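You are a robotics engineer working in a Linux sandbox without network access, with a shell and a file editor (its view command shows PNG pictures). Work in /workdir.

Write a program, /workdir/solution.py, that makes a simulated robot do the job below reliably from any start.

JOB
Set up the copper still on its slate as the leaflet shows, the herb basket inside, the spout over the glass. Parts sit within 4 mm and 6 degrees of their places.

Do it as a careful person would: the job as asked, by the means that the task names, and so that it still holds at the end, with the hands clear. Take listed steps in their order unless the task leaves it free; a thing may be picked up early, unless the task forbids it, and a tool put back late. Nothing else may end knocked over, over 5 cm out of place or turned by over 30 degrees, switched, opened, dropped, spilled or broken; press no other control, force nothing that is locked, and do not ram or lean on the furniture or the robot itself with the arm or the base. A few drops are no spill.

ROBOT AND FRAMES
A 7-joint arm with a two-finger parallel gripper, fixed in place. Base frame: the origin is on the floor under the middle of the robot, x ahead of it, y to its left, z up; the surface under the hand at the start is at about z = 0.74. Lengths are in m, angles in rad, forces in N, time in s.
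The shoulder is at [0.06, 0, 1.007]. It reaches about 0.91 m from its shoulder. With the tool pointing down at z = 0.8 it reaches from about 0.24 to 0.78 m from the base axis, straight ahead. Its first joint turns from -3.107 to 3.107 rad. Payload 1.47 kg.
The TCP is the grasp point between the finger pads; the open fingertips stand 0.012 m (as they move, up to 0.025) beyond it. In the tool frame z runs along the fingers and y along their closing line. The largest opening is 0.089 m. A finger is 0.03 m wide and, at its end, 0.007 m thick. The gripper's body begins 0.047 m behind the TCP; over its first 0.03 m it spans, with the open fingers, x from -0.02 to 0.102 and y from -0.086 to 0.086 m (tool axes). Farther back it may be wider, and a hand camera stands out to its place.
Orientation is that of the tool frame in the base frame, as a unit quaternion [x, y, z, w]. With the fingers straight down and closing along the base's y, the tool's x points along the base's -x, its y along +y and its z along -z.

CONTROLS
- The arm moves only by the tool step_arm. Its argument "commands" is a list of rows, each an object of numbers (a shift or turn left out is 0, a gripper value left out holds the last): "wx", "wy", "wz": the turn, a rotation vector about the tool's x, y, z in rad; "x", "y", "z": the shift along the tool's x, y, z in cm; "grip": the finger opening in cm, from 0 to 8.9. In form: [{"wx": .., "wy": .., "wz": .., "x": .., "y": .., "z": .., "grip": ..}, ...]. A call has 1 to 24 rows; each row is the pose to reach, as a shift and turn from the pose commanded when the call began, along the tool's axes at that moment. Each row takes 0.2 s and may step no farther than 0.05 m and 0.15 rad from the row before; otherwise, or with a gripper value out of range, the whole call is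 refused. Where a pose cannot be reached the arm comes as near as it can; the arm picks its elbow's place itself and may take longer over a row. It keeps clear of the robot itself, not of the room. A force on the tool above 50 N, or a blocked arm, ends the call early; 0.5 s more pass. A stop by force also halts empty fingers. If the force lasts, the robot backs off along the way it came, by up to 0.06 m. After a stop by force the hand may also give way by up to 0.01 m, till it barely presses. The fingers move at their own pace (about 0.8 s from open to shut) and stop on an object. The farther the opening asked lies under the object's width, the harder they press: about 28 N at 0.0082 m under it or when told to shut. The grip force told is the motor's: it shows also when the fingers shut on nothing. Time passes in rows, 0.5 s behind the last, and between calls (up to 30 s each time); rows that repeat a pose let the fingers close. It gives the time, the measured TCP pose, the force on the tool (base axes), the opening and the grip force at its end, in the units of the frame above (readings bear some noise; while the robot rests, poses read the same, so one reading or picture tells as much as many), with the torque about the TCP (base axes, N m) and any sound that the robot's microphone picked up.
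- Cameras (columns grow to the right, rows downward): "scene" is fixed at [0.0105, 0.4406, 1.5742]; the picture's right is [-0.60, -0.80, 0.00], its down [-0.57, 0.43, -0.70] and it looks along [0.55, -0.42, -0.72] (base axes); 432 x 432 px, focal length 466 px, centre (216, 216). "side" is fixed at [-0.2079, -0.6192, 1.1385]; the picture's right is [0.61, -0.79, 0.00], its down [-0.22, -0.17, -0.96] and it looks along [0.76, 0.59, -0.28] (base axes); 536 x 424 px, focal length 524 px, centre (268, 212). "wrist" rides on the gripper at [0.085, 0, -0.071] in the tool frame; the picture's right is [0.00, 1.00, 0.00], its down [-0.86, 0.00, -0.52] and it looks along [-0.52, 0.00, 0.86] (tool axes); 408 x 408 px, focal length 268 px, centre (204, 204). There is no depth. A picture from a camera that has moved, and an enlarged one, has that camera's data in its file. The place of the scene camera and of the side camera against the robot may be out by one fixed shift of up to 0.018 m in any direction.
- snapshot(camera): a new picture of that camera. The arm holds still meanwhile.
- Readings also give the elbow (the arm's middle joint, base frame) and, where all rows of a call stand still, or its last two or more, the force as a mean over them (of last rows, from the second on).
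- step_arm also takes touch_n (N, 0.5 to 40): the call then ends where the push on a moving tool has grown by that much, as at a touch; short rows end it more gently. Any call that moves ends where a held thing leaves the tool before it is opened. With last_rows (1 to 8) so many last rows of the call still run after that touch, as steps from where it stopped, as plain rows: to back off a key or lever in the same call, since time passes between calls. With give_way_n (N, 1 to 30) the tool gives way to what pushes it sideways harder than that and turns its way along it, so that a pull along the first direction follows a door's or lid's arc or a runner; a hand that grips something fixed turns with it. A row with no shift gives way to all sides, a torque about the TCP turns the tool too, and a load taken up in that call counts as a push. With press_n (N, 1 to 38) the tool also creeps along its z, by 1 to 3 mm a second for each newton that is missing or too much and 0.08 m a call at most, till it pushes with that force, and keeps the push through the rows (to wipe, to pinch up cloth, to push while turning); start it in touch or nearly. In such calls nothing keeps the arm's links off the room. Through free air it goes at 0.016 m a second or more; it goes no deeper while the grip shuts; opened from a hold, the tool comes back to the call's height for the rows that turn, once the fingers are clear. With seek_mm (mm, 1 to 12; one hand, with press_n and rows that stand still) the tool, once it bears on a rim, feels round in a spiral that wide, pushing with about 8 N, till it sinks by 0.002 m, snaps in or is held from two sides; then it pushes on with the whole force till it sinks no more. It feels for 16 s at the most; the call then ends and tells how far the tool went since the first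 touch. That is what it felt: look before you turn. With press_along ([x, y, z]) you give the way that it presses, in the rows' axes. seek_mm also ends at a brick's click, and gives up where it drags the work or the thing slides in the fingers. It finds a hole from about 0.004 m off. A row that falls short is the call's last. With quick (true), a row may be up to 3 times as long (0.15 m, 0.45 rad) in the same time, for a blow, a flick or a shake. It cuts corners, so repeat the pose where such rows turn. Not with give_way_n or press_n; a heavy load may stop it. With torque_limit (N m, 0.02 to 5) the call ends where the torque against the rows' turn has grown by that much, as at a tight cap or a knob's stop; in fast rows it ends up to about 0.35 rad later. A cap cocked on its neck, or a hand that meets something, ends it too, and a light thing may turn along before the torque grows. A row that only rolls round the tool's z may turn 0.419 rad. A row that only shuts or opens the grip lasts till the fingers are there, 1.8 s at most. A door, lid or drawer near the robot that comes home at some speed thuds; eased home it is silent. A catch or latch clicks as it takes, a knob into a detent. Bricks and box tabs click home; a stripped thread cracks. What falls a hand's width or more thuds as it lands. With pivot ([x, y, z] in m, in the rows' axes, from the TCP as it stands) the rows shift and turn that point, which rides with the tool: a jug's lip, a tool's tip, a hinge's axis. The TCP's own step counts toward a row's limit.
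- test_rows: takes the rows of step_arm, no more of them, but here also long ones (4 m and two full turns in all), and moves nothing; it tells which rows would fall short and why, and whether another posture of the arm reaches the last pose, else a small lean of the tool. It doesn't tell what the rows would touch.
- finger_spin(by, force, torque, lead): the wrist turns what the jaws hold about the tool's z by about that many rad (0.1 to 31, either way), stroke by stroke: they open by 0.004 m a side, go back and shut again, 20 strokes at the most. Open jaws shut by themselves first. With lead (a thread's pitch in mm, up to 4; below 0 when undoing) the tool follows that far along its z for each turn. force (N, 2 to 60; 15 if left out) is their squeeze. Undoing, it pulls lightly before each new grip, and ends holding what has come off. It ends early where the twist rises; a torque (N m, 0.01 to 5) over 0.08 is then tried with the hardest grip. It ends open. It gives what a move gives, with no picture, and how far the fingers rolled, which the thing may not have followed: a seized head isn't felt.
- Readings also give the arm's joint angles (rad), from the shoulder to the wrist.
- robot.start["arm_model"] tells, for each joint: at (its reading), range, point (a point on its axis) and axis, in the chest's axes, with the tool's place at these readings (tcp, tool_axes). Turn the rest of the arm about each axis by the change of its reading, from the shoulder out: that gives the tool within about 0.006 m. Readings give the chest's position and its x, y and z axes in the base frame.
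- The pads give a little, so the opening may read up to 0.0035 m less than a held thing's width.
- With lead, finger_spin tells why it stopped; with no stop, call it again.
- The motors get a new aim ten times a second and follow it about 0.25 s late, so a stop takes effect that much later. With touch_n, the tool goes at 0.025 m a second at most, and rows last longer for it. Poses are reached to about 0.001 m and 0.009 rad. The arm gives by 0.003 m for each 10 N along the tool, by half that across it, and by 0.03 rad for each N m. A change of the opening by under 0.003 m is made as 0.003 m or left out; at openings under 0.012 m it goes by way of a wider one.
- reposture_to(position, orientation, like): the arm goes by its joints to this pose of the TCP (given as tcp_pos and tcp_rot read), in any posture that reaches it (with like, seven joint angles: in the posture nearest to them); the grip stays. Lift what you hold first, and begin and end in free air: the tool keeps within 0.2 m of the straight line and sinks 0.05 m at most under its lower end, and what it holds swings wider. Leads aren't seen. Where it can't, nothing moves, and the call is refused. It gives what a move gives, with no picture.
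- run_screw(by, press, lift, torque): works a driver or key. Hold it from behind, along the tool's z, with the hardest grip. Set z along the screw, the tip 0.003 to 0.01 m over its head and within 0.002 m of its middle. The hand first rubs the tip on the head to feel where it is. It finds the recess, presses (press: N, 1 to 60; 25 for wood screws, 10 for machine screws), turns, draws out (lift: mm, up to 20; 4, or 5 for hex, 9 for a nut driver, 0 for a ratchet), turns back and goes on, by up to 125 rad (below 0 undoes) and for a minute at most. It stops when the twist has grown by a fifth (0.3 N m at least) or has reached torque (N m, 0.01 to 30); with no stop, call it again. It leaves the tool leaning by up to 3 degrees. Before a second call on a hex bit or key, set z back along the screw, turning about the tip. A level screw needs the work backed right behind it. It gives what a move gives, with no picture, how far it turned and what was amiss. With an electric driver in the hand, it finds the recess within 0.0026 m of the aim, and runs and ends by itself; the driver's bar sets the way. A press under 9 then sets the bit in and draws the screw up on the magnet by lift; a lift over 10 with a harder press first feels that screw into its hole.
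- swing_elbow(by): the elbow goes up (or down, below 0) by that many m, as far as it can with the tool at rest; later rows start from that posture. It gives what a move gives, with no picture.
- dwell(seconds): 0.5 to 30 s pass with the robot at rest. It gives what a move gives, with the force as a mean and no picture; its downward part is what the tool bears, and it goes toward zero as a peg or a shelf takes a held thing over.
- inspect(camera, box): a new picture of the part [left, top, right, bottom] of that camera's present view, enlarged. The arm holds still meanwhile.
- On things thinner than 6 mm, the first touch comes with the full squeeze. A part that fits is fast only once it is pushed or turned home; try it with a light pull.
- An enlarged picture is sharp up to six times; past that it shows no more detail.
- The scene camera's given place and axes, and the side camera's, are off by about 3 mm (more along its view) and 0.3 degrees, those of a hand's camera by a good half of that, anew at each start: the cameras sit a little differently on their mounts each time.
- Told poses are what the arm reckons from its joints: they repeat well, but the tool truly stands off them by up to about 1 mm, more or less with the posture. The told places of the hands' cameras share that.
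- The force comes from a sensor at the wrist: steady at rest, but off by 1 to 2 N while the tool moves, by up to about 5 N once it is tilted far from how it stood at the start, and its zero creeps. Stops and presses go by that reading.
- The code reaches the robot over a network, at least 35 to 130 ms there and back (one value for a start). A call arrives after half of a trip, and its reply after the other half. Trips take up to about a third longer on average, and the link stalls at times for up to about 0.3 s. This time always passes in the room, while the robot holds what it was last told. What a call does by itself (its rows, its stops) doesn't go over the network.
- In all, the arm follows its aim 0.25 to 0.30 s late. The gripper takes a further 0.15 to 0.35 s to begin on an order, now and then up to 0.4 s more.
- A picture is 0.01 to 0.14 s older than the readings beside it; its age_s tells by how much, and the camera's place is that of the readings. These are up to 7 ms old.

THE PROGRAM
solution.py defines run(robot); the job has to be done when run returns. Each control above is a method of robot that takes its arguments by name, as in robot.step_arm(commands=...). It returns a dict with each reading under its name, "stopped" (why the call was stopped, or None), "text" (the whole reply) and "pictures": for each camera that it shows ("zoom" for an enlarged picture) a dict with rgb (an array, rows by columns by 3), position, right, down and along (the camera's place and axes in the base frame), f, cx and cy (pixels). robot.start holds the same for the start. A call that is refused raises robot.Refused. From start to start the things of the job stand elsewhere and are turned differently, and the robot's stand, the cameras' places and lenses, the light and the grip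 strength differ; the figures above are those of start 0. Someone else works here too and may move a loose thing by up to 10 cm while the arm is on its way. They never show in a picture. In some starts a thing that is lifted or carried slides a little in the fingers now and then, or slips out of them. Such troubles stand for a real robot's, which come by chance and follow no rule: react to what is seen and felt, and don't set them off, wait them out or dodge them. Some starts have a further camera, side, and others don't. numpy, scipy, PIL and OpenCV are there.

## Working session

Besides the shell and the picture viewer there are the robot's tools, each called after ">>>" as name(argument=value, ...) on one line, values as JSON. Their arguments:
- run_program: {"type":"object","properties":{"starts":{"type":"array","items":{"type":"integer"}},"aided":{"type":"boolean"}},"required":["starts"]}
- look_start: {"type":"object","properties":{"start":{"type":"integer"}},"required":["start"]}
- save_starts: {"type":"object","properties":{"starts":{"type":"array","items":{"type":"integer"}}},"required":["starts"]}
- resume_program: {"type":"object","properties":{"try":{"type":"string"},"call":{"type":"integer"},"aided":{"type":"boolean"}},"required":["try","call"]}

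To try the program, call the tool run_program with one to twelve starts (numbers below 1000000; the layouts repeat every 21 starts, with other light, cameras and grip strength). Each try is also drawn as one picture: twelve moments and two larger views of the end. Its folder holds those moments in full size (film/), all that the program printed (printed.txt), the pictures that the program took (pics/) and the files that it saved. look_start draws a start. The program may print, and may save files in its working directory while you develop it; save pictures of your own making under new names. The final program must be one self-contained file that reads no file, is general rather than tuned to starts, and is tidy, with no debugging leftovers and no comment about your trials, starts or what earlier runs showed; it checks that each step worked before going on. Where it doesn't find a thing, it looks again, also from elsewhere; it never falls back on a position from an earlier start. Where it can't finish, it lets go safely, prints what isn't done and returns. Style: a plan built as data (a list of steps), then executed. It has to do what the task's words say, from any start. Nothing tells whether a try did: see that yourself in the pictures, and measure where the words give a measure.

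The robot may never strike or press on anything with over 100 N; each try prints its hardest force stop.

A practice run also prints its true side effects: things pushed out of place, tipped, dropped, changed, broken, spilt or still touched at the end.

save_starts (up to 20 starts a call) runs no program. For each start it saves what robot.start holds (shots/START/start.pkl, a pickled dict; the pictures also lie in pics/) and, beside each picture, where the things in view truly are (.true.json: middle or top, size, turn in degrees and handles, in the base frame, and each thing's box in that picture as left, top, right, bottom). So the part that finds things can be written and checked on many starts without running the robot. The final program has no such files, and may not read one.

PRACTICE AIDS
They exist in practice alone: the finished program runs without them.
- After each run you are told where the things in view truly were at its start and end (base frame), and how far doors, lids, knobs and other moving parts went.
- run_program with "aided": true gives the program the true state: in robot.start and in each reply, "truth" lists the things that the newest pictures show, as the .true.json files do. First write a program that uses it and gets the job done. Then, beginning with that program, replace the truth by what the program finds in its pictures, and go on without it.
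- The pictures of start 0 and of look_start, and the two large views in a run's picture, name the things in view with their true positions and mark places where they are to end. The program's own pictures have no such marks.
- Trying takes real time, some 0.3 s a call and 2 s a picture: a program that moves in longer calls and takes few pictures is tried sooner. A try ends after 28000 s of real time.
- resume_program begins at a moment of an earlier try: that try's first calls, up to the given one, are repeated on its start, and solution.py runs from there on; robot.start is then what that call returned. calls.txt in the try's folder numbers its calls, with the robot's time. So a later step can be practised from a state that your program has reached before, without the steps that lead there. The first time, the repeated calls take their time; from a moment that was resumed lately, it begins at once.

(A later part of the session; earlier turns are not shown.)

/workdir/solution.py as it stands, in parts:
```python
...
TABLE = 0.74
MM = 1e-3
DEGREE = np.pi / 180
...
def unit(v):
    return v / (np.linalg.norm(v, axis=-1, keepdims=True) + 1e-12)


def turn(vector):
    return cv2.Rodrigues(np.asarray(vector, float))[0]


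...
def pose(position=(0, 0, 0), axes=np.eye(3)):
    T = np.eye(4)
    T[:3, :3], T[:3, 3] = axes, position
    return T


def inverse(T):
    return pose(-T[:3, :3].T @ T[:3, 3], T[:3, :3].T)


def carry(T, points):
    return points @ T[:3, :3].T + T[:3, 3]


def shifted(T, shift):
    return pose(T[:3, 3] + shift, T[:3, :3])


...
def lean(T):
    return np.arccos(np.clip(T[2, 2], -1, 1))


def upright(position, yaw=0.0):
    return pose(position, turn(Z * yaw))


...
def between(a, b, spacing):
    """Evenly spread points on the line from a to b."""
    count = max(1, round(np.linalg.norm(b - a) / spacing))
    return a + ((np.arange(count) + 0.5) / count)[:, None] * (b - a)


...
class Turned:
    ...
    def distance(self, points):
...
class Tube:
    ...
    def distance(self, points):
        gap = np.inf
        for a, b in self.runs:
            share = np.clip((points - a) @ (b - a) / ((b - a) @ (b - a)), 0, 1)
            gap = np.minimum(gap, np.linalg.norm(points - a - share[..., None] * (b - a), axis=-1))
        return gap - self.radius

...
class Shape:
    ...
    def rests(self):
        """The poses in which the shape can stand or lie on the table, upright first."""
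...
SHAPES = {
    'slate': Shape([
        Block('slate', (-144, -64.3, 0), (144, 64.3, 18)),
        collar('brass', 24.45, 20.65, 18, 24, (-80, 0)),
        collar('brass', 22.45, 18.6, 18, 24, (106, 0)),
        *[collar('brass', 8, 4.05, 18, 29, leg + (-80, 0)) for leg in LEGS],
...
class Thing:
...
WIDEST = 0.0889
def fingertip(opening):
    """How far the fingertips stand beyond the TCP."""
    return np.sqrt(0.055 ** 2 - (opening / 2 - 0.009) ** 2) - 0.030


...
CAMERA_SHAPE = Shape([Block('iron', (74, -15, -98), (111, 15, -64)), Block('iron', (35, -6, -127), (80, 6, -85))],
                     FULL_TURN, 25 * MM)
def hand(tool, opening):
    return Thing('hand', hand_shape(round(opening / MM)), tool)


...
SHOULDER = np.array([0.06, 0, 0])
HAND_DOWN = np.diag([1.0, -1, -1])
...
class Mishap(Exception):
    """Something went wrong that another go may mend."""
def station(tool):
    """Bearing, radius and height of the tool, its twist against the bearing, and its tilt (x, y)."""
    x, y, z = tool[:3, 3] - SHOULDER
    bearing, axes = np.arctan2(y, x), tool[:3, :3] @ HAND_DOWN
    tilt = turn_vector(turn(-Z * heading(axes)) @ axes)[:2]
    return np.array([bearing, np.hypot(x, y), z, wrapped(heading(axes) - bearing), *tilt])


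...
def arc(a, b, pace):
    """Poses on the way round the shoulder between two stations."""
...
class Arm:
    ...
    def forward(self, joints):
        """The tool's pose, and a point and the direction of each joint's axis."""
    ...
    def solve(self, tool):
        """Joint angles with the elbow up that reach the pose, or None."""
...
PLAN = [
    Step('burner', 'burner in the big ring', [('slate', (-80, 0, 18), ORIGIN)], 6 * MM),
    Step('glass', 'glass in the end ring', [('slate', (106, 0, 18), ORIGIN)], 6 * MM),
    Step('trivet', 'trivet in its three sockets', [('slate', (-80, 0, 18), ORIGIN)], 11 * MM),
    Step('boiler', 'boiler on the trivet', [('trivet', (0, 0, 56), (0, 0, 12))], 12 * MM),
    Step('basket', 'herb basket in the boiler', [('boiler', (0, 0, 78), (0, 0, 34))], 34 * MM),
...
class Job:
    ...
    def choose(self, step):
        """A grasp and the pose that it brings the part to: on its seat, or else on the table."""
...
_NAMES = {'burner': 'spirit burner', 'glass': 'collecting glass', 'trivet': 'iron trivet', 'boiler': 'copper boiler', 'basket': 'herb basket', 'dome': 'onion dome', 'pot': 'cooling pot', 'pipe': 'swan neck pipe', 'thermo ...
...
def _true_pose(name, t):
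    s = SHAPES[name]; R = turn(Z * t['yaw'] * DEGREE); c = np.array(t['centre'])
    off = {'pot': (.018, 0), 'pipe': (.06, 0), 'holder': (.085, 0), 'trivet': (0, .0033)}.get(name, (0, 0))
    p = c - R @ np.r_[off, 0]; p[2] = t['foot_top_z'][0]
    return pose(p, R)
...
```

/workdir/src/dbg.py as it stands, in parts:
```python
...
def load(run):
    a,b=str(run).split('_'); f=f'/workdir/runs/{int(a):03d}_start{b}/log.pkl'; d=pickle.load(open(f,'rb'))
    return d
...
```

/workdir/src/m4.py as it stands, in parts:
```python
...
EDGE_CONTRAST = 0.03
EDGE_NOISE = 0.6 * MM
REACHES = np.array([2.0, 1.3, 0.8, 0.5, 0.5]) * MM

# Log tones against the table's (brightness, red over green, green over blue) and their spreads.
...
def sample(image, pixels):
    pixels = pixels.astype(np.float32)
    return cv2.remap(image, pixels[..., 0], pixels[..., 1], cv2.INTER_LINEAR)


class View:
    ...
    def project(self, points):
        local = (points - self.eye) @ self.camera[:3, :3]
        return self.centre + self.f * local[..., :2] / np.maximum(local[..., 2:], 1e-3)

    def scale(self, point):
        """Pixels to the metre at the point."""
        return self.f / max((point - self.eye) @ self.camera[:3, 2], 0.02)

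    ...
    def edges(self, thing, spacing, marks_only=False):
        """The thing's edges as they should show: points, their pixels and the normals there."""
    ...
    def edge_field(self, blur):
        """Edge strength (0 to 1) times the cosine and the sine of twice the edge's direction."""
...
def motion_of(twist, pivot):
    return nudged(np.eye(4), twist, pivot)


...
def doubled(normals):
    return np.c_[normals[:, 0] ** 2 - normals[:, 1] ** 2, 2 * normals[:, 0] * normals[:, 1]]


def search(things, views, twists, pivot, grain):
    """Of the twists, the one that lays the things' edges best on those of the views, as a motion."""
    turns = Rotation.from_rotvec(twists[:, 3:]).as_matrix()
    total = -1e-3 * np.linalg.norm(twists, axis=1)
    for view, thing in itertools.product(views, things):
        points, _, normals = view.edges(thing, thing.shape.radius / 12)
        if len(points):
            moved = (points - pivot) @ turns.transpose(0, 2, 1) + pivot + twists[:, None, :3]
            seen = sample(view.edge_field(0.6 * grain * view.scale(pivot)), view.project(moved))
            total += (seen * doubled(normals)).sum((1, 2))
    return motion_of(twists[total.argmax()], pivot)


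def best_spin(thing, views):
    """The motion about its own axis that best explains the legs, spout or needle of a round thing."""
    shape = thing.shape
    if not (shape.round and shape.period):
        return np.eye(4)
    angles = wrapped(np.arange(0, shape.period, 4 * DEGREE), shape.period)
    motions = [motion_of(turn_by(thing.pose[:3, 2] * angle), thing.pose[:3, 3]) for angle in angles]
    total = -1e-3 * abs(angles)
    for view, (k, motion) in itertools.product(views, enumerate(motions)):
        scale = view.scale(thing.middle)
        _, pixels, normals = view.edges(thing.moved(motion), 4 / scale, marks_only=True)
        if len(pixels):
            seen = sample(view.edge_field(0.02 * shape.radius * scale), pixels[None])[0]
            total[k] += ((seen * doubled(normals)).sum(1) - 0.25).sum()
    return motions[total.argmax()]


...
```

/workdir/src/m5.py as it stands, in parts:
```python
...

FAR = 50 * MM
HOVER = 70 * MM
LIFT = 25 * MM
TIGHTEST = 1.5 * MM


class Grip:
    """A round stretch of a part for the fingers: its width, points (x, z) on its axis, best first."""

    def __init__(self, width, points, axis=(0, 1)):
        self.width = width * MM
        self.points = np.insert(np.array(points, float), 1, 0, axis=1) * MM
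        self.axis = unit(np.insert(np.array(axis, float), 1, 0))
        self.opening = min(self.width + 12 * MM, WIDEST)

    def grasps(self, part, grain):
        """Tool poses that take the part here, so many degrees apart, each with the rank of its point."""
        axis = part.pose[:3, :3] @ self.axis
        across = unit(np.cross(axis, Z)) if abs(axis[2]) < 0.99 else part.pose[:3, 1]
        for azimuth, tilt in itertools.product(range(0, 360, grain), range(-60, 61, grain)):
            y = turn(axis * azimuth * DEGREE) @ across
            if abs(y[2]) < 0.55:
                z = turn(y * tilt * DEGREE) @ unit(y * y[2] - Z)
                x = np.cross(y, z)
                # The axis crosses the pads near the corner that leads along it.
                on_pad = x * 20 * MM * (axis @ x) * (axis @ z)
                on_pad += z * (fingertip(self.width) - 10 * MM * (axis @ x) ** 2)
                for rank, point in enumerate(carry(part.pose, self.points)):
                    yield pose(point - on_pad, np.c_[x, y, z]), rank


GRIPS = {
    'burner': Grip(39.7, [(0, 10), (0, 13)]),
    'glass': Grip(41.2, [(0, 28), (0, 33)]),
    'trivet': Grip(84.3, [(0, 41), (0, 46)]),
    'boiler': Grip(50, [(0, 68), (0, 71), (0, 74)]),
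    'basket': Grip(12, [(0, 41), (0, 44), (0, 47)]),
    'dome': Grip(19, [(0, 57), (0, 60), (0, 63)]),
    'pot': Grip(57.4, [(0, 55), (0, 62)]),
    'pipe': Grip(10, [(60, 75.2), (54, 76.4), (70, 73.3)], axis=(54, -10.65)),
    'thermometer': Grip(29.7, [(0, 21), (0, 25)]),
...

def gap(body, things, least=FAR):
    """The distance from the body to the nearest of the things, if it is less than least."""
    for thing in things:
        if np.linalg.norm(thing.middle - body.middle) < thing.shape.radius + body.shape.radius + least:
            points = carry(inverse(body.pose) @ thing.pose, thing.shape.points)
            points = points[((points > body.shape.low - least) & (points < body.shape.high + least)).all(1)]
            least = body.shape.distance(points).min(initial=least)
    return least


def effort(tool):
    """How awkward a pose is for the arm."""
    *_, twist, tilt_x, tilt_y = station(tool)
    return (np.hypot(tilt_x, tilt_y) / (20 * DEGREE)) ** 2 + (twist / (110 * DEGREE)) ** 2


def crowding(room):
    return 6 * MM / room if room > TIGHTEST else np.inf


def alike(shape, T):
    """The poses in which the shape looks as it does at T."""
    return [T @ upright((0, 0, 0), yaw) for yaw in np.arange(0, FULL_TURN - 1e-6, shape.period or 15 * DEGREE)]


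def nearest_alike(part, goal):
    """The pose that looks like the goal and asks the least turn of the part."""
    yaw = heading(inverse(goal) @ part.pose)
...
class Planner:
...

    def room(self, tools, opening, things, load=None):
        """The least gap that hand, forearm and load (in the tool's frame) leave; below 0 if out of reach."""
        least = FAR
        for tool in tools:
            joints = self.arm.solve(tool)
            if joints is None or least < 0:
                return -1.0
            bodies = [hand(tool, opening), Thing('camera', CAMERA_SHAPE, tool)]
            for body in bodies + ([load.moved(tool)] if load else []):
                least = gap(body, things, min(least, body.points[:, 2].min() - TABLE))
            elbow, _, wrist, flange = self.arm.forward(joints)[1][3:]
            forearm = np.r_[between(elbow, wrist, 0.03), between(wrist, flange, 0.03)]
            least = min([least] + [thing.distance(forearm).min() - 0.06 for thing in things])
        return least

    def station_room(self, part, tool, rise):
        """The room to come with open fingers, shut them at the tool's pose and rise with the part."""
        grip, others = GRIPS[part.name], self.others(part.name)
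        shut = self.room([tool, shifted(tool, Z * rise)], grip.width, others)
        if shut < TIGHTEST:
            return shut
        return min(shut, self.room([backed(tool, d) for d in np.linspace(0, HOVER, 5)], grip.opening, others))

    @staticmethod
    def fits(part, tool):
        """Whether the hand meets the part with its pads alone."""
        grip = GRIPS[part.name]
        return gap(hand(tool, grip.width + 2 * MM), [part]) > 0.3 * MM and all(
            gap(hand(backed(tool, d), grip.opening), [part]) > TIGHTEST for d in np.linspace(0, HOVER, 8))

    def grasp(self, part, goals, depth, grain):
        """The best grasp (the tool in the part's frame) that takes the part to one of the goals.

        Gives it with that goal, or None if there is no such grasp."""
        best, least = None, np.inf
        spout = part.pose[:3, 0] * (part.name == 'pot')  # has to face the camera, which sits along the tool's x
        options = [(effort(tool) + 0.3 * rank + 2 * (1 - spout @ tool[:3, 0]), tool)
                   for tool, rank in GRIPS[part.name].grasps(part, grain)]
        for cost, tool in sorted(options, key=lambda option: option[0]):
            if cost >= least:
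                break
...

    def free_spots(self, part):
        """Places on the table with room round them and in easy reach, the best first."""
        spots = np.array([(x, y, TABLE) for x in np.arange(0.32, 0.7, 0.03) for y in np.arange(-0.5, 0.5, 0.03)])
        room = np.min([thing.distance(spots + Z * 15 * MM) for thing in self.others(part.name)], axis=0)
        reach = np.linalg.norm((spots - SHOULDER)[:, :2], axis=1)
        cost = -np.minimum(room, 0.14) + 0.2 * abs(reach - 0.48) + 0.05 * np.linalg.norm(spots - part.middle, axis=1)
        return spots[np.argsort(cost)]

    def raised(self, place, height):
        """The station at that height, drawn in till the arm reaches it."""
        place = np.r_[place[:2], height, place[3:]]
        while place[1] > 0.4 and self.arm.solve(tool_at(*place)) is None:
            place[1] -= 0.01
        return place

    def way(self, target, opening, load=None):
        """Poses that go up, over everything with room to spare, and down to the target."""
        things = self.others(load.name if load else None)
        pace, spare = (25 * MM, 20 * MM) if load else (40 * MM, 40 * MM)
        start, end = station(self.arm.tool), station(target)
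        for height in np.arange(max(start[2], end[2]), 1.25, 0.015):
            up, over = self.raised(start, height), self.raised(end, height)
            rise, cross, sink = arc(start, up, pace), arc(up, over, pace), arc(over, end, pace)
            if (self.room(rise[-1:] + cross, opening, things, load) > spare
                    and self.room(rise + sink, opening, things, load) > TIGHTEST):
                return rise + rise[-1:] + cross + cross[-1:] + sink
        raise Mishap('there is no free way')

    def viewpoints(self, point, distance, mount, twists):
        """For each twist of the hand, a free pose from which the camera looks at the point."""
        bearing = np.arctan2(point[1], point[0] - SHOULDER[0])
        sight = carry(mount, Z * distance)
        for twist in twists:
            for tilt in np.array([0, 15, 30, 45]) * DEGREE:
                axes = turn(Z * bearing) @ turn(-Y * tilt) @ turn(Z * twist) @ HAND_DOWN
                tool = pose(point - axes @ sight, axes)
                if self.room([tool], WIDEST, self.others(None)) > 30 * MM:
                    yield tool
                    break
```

View /workdir/pics/m.png

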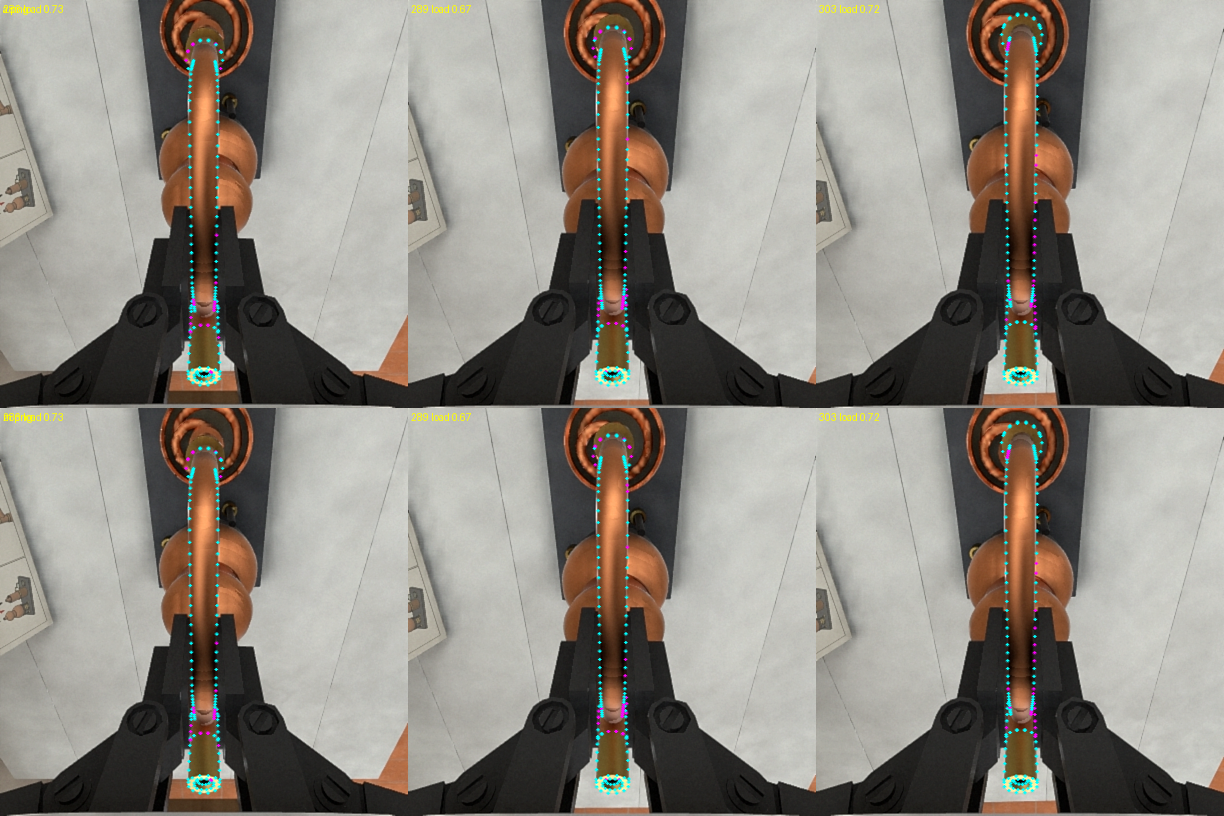

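```bash
cd /workdir/src; cp -r /workdir/src /workdir/src_v11; python - <<'E'
def sub(f,a,b,c=1):
    s=open(f).read(); assert a in s,(f,a); open(f,'w').write(s.replace(a,b,c))
def cut(f,a,b,new):
    s=open(f).read(); i=s.index(a); j=s.index(b,i) if b else len(s); open(f,'w').write(s[:i]+new+s[j:])
cut('m4.py','def search(things','def best_spin','''def agreement(things, views, twists, pivot, grain):
    """For each twist, how well it lays the things' edges on those of the views."""
    turns = Rotation.from_rotvec(twists[:, 3:]).as_matrix()
    total = -1e-3 * np.linalg.norm(twists, axis=1)
    for view, thing in itertools.product(views, things):
        points, _, normals = view.edges(thing, min(thing.shape.radius / 12, 4 * grain))
        if len(points):
            moved = (points - pivot) @ turns.transpose(0, 2, 1) + pivot + twists[:, None, :3]
            seen = sample(view.edge_field(0.6 * grain * view.scale(pivot)), view.project(moved))
            total += (seen * doubled(normals)).sum((1, 2)) - BY_CHANCE * len(points)
    return total


def search(things, views, twists, pivot, grain):
    """The motion of the twist that agrees best with the views."""
    return motion_of(twists[agreement(things, views, twists, pivot, grain).argmax()], pivot)


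''')
sub('m4.py',"EDGE_NOISE = 0.6 * MM\n","EDGE_NOISE = 0.6 * MM\nBY_CHANCE = 0.25\n")
sub('m4.py',".sum(1) - 0.25).sum()",".sum(1) - BY_CHANCE).sum()")

cut('m5.py','FAR = 50','def gap(','''FAR = 50 * MM
HOVER = 70 * MM
LIFT = 25 * MM
TIGHTEST = 1.5 * MM


class Grip:
    """A round stretch of a part for the fingers: its width, and the two points (x, z) of its axis
    down to which the pads may reach from above and from below."""

    def __init__(self, width, low, high):
        self.width = width * MM
        self.low, self.high = np.insert(np.array([low, high], float), 1, 0, axis=1) * MM
        self.axis = unit(self.high - self.low)
        self.opening = min(self.width + 12 * MM, WIDEST)

    def grasps(self, part, grain):
        """Tool poses that take the part here, so many degrees apart, each with how shallow it is (0 to 2)."""
        axis = part.pose[:3, :3] @ self.axis
        across = unit(np.cross(axis, Z)) if abs(axis[2]) < 0.99 else part.pose[:3, 1]
        for azimuth, tilt in itertools.product(range(0, 360, grain), range(-75, 76, grain)):
            y = turn(axis * azimuth * DEGREE) @ across
            if abs(y[2]) < 0.55:
                z = turn(y * tilt * DEGREE) @ unit(y * y[2] - Z)
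                x = np.cross(y, z)
                end, back = (self.low, axis) if axis @ z < 0.1 else (self.high, -axis)
                corner = z * fingertip(self.width) - x * 15 * MM * np.sign(back @ x)
                for shallow in range(3):
                    # The axis crosses the pads near the corner that leads along it.
                    crossing = z * (fingertip(self.width) - (9 - 2 * shallow) * MM)
                    crossing -= x * np.clip(35 * back @ x, -9, 9) * MM
                    on_pad = crossing + back * ((corner - crossing) @ back - 2 * shallow * MM)
                    yield pose(carry(part.pose, end) - on_pad, np.c_[x, y, z]), shallow


# A second grip serves only to right a fallen part.
GRIPS = {
    'burner': [Grip(39.7, (0, 10), (0, 14))],
    'glass': [Grip(41.2, (0, 28), (0, 40))],
    'trivet': [Grip(84.3, (0, 41), (0, 53))],
    'boiler': [Grip(50, (0, 68), (0, 75)), Grip(70.6, (0, 0), (0, 8))],
    'basket': [Grip(12, (0, 41), (0, 52)), Grip(41.3, (0, 3), (0, 30))],
    'dome': [Grip(19, (0, 57), (0, 70)), Grip(71.5, (0, 18), (0, 40))],
    'pot': [Grip(56.5, (0, 55), (0, 60))],
    'pipe': [Grip(10, (45, 78.2), (75, 72.3))],
    'thermometer': [Grip(29.7, (0, 21), (0, 29.5)), Grip(5.2, (0, 3), (0, 16))],
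}


@dataclass
class Destination:
    """The poses in which a part may be put down somewhere, and how deep it goes in there."""
    poses: list
    depth: float = 0.0
    is_seat: bool = False


''')
cut('m5.py','def crowding(','def alike(','''def crowding(room):
    return 6 * MM / room if room > TIGHTEST else np.inf


def settled(shape, axes, point):
    """The pose with those axes in which the shape touches the table below the point."""
    T = pose(point - axes @ shape.middle, axes)
    return shifted(T, Z * (TABLE - carry(T, shape.points)[:, 2].min()))


''')
cut('m5.py','    def room(self','    def free_spots','''    def room(self, tools, opening, things, load=None):
        """The least gap that hand, forearm and load (in the tool's frame) leave; below 0 if out of reach."""
        least = FAR
        for tool in tools:
            bodies = [hand(tool, opening), Thing('camera', CAMERA_SHAPE, tool)]
            for body in bodies + ([load.moved(tool)] if load else []):
                least = min(least, body.points[:, 2].min() - TABLE)
                least = gap(body, things, least) if least > 0 else least
            joints = self.arm.solve(tool) if least > 0 else None
            if joints is None:
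                return -1.0
            elbow, _, wrist, flange = self.arm.forward(joints)[1][3:]
            forearm = np.r_[between(elbow, wrist, 0.03), between(wrist, flange, 0.03)]
            clear = [thing.distance(forearm).min() for thing in things] + [forearm[:, 2].min() - TABLE]
            least = min(least, min(clear) - 0.06)
        return least

    def station_room(self, part, grip, tool, rise):
        """The room to come with open fingers, shut them at the tool's pose and rise with the part."""
        others = self.others(part.name)
        shut = self.room([tool, shifted(tool, Z * rise)], grip.width, others)
        if shut < 0:
            return shut
        return min(shut, self.room([backed(tool, d) for d in np.linspace(0, HOVER, 5)], grip.opening, others))

    @staticmethod
    def fits(part, grip, tool):
        """Whether the hand meets the part with its pads alone."""
        return gap(hand(tool, grip.width + 2 * MM), [part]) > 0.1 * MM and all(
            min(gap(body, [part]) for body in (hand(at, grip.opening), Thing('camera', CAMERA_SHAPE, at))) > TIGHTEST
            for at in (backed(tool, d) for d in np.linspace(0, HOVER, 8)))

    def goal(self, part, grip, grasp, destination, most=np.inf, slack=0.0):
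        """The best of the destination's poses for a grasp (the tool in the part's frame), with its cost."""
        best = None
        for cost, k in sorted((effort(goal @ grasp), k) for k, goal in enumerate(destination.poses)):
            if cost >= most - 0.4:
                break
            goal = destination.poses[k]
            cost += crowding(self.station_room(part, grip, goal @ grasp, destination.depth + LIFT) + slack)
            if cost < most:
                best, most = goal, cost
        return best, most

    def grasp(self, part, destination, grain):
        """The best grip and grasp that bring the part to the destination, or None."""
        best, least = None, np.inf
        spout = part.pose[:3, 0] * (part.name == 'pot')  # should face the camera, which sits along the tool's x
        options = [(effort(tool) + 0.3 * shallow + 10 * rank + 2 * (1 - spout @ tool[:3, 0]), grip, tool)
                   for rank, grip in enumerate(GRIPS[part.name][:1 if destination.is_seat else 2])
                   for tool, shallow in grip.grasps(part, grain)]
        for cost, grip, tool in sorted(options, key=lambda option: option[0]):
            if cost >= least - 0.4:
                break
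            cost += crowding(self.station_room(part, grip, tool, LIFT))
            if cost < least and self.fits(part, grip, tool):
                grasp = inverse(part.pose) @ tool
                goal, more = self.goal(part, grip, grasp, destination, least - cost)
                if goal is not None:
                    best, least = (grip, grasp), cost + more
        return best

''')
cut('m5.py','    def free_spots','    def raised','''    def free_spot(self, part):
        """A place on the table with room round it and in easy reach."""
        spots = np.array([(x, y, TABLE) for x in np.arange(0.32, 0.7, 0.03) for y in np.arange(-0.5, 0.5, 0.03)])
        room = np.min([thing.distance(spots + Z * 15 * MM) for thing in self.others(part.name)], axis=0)
        reach = np.linalg.norm((spots - SHOULDER)[:, :2], axis=1)
        cost = -np.minimum(room, 0.14) + 0.2 * abs(reach - 0.5) + 0.05 * np.linalg.norm(spots - part.middle, axis=1)
        return spots[cost.argmin()]

''')
cut('m5.py','    def way(self',None,'''    def way(self, target, opening, load=None):
        """Poses that go up, over everything with room to spare, and down to the target."""
        room = functools.partial(self.room, opening=opening, things=self.others(load and load.name), load=load)
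        pace, spare = (25 * MM, 20 * MM) if load else (40 * MM, 40 * MM)
        start, end = station(self.arm.tool), station(target)
        at_ends = min(TIGHTEST, room([self.arm.tool, target]) - MM)
        for height in np.arange(max(start[2], end[2]), 1.25, 0.015):
            up, over = self.raised(start, height), self.raised(end, height)
            rise, cross, sink = arc(start, up, pace), arc(up, over, pace), arc(over, end, pace)
            if room(rise[-1:] + cross) > spare and room(rise + sink) > at_ends:
                return rise + rise[-1:] + cross + cross[-1:] + sink
        raise Mishap('there is no free way')

    def viewpoints(self, point, distance, mount, twists):
        """For each twist of the hand (in degrees), a free pose from which the camera looks at the point."""
        bearing = np.arctan2(point[1], point[0] - SHOULDER[0])
        for twist in twists:
            for farther, tilt in itertools.product((1, 1.3), (0, 15, 30, 45)):
                axes = turn(Z * bearing) @ turn(-Y * tilt * DEGREE) @ turn(Z * twist * DEGREE) @ HAND_DOWN
                tool = pose(point - axes @ carry(mount, Z * distance * farther), axes)
                if self.room([tool], WIDEST, self.others(None)) > 42 * MM:
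                    yield tool
                    break
''')
E
cat > t_plan.py <<'E'
import sys,pickle,time,glob,json; sys.path.insert(0,'/workdir')
import solution as S; from solution import *
class R: pass
def setup(s):
    r=R(); r.start=pickle.load(open(f'../shots/{s}/start.pkl','rb')); job=Job(r)
    seen={}
    for f in glob.glob(f'../shots/{s}/pics/*.true.json'):
        for t in json.load(open(f))['things']: seen[t['name']]=t
    job.things.update({k:Thing(k,SHAPES[k],S._true_pose(k,seen[v])) for k,v in S._NAMES.items() if v in seen})
    if 'slate' not in job.things: return None
    job.things.setdefault('holder',Thing('holder',SHAPES['holder'],shifted(job.things['pipe'].pose,-Z*.016)))
    job.things.setdefault('leaflet',Thing('leaflet',SHAPES['leaflet'],upright((job.things['slate'].pose[0,3]+.295,job.things['slate'].pose[1,3],TABLE),-np.pi/2)))
    return job
D=[DEGREE,1,1,DEGREE,DEGREE,DEGREE]
def show(job,step):
    t=time.time(); p=job.things[step.part]
    try: grip,grasp=job.choose(step)
    except Mishap as e: print('%-12s %3.0f NONE'%(step.part,lean(p.pose)/DEGREE),p.middle,'%.1fs'%(time.time()-t)); return None
    job.grip=grip; job.load=p.moved(inverse(p.pose@grasp)); dest,goal=job.destination(step,True); job.load=None
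    print('%-12s %3.0f->%3.0f w%2.0f %s'%(step.part,lean(p.pose)/DEGREE,lean(goal)/DEGREE,grip.width/MM,'seat' if dest.is_seat else 'park'),station(p.pose@grasp)/D,station(goal@grasp)/D,'%.1f %.1f  %.1fs'%(job.planner.station_room(p,grip,p.pose@grasp,LIFT)/MM,job.planner.station_room(p,grip,goal@grasp,LIFT)/MM,time.time()-t),flush=True)
    return goal
if __name__=='__main__':
  for s in map(int,sys.argv[1:]):
    job=setup(s)
    if not job: continue
    print('start',s)
    for step in PLAN: show(job,step); job.things[step.part].pose=job.goal(step)
E
cat > t_lie.py <<'E'
from t_plan import *
rng=np.random.default_rng(int(sys.argv[2])); job=setup(int(sys.argv[1]))
for step in PLAN:
    p=job.things[step.part]; at=p.middle
    if step.part=='pipe': at=job.planner.free_spot(p)
    if len(sys.argv)<4 or step.part in sys.argv[3:]:
      for T in p.shape.rests()[1:3 if step.part=='pipe' else 9]:
        p.pose=settled(p.shape,turn(Z*rng.uniform(0,7))@T[:3,:3],at); show(job,step)
    p.pose=job.goal(step)
E
```

```text
(no output)
```

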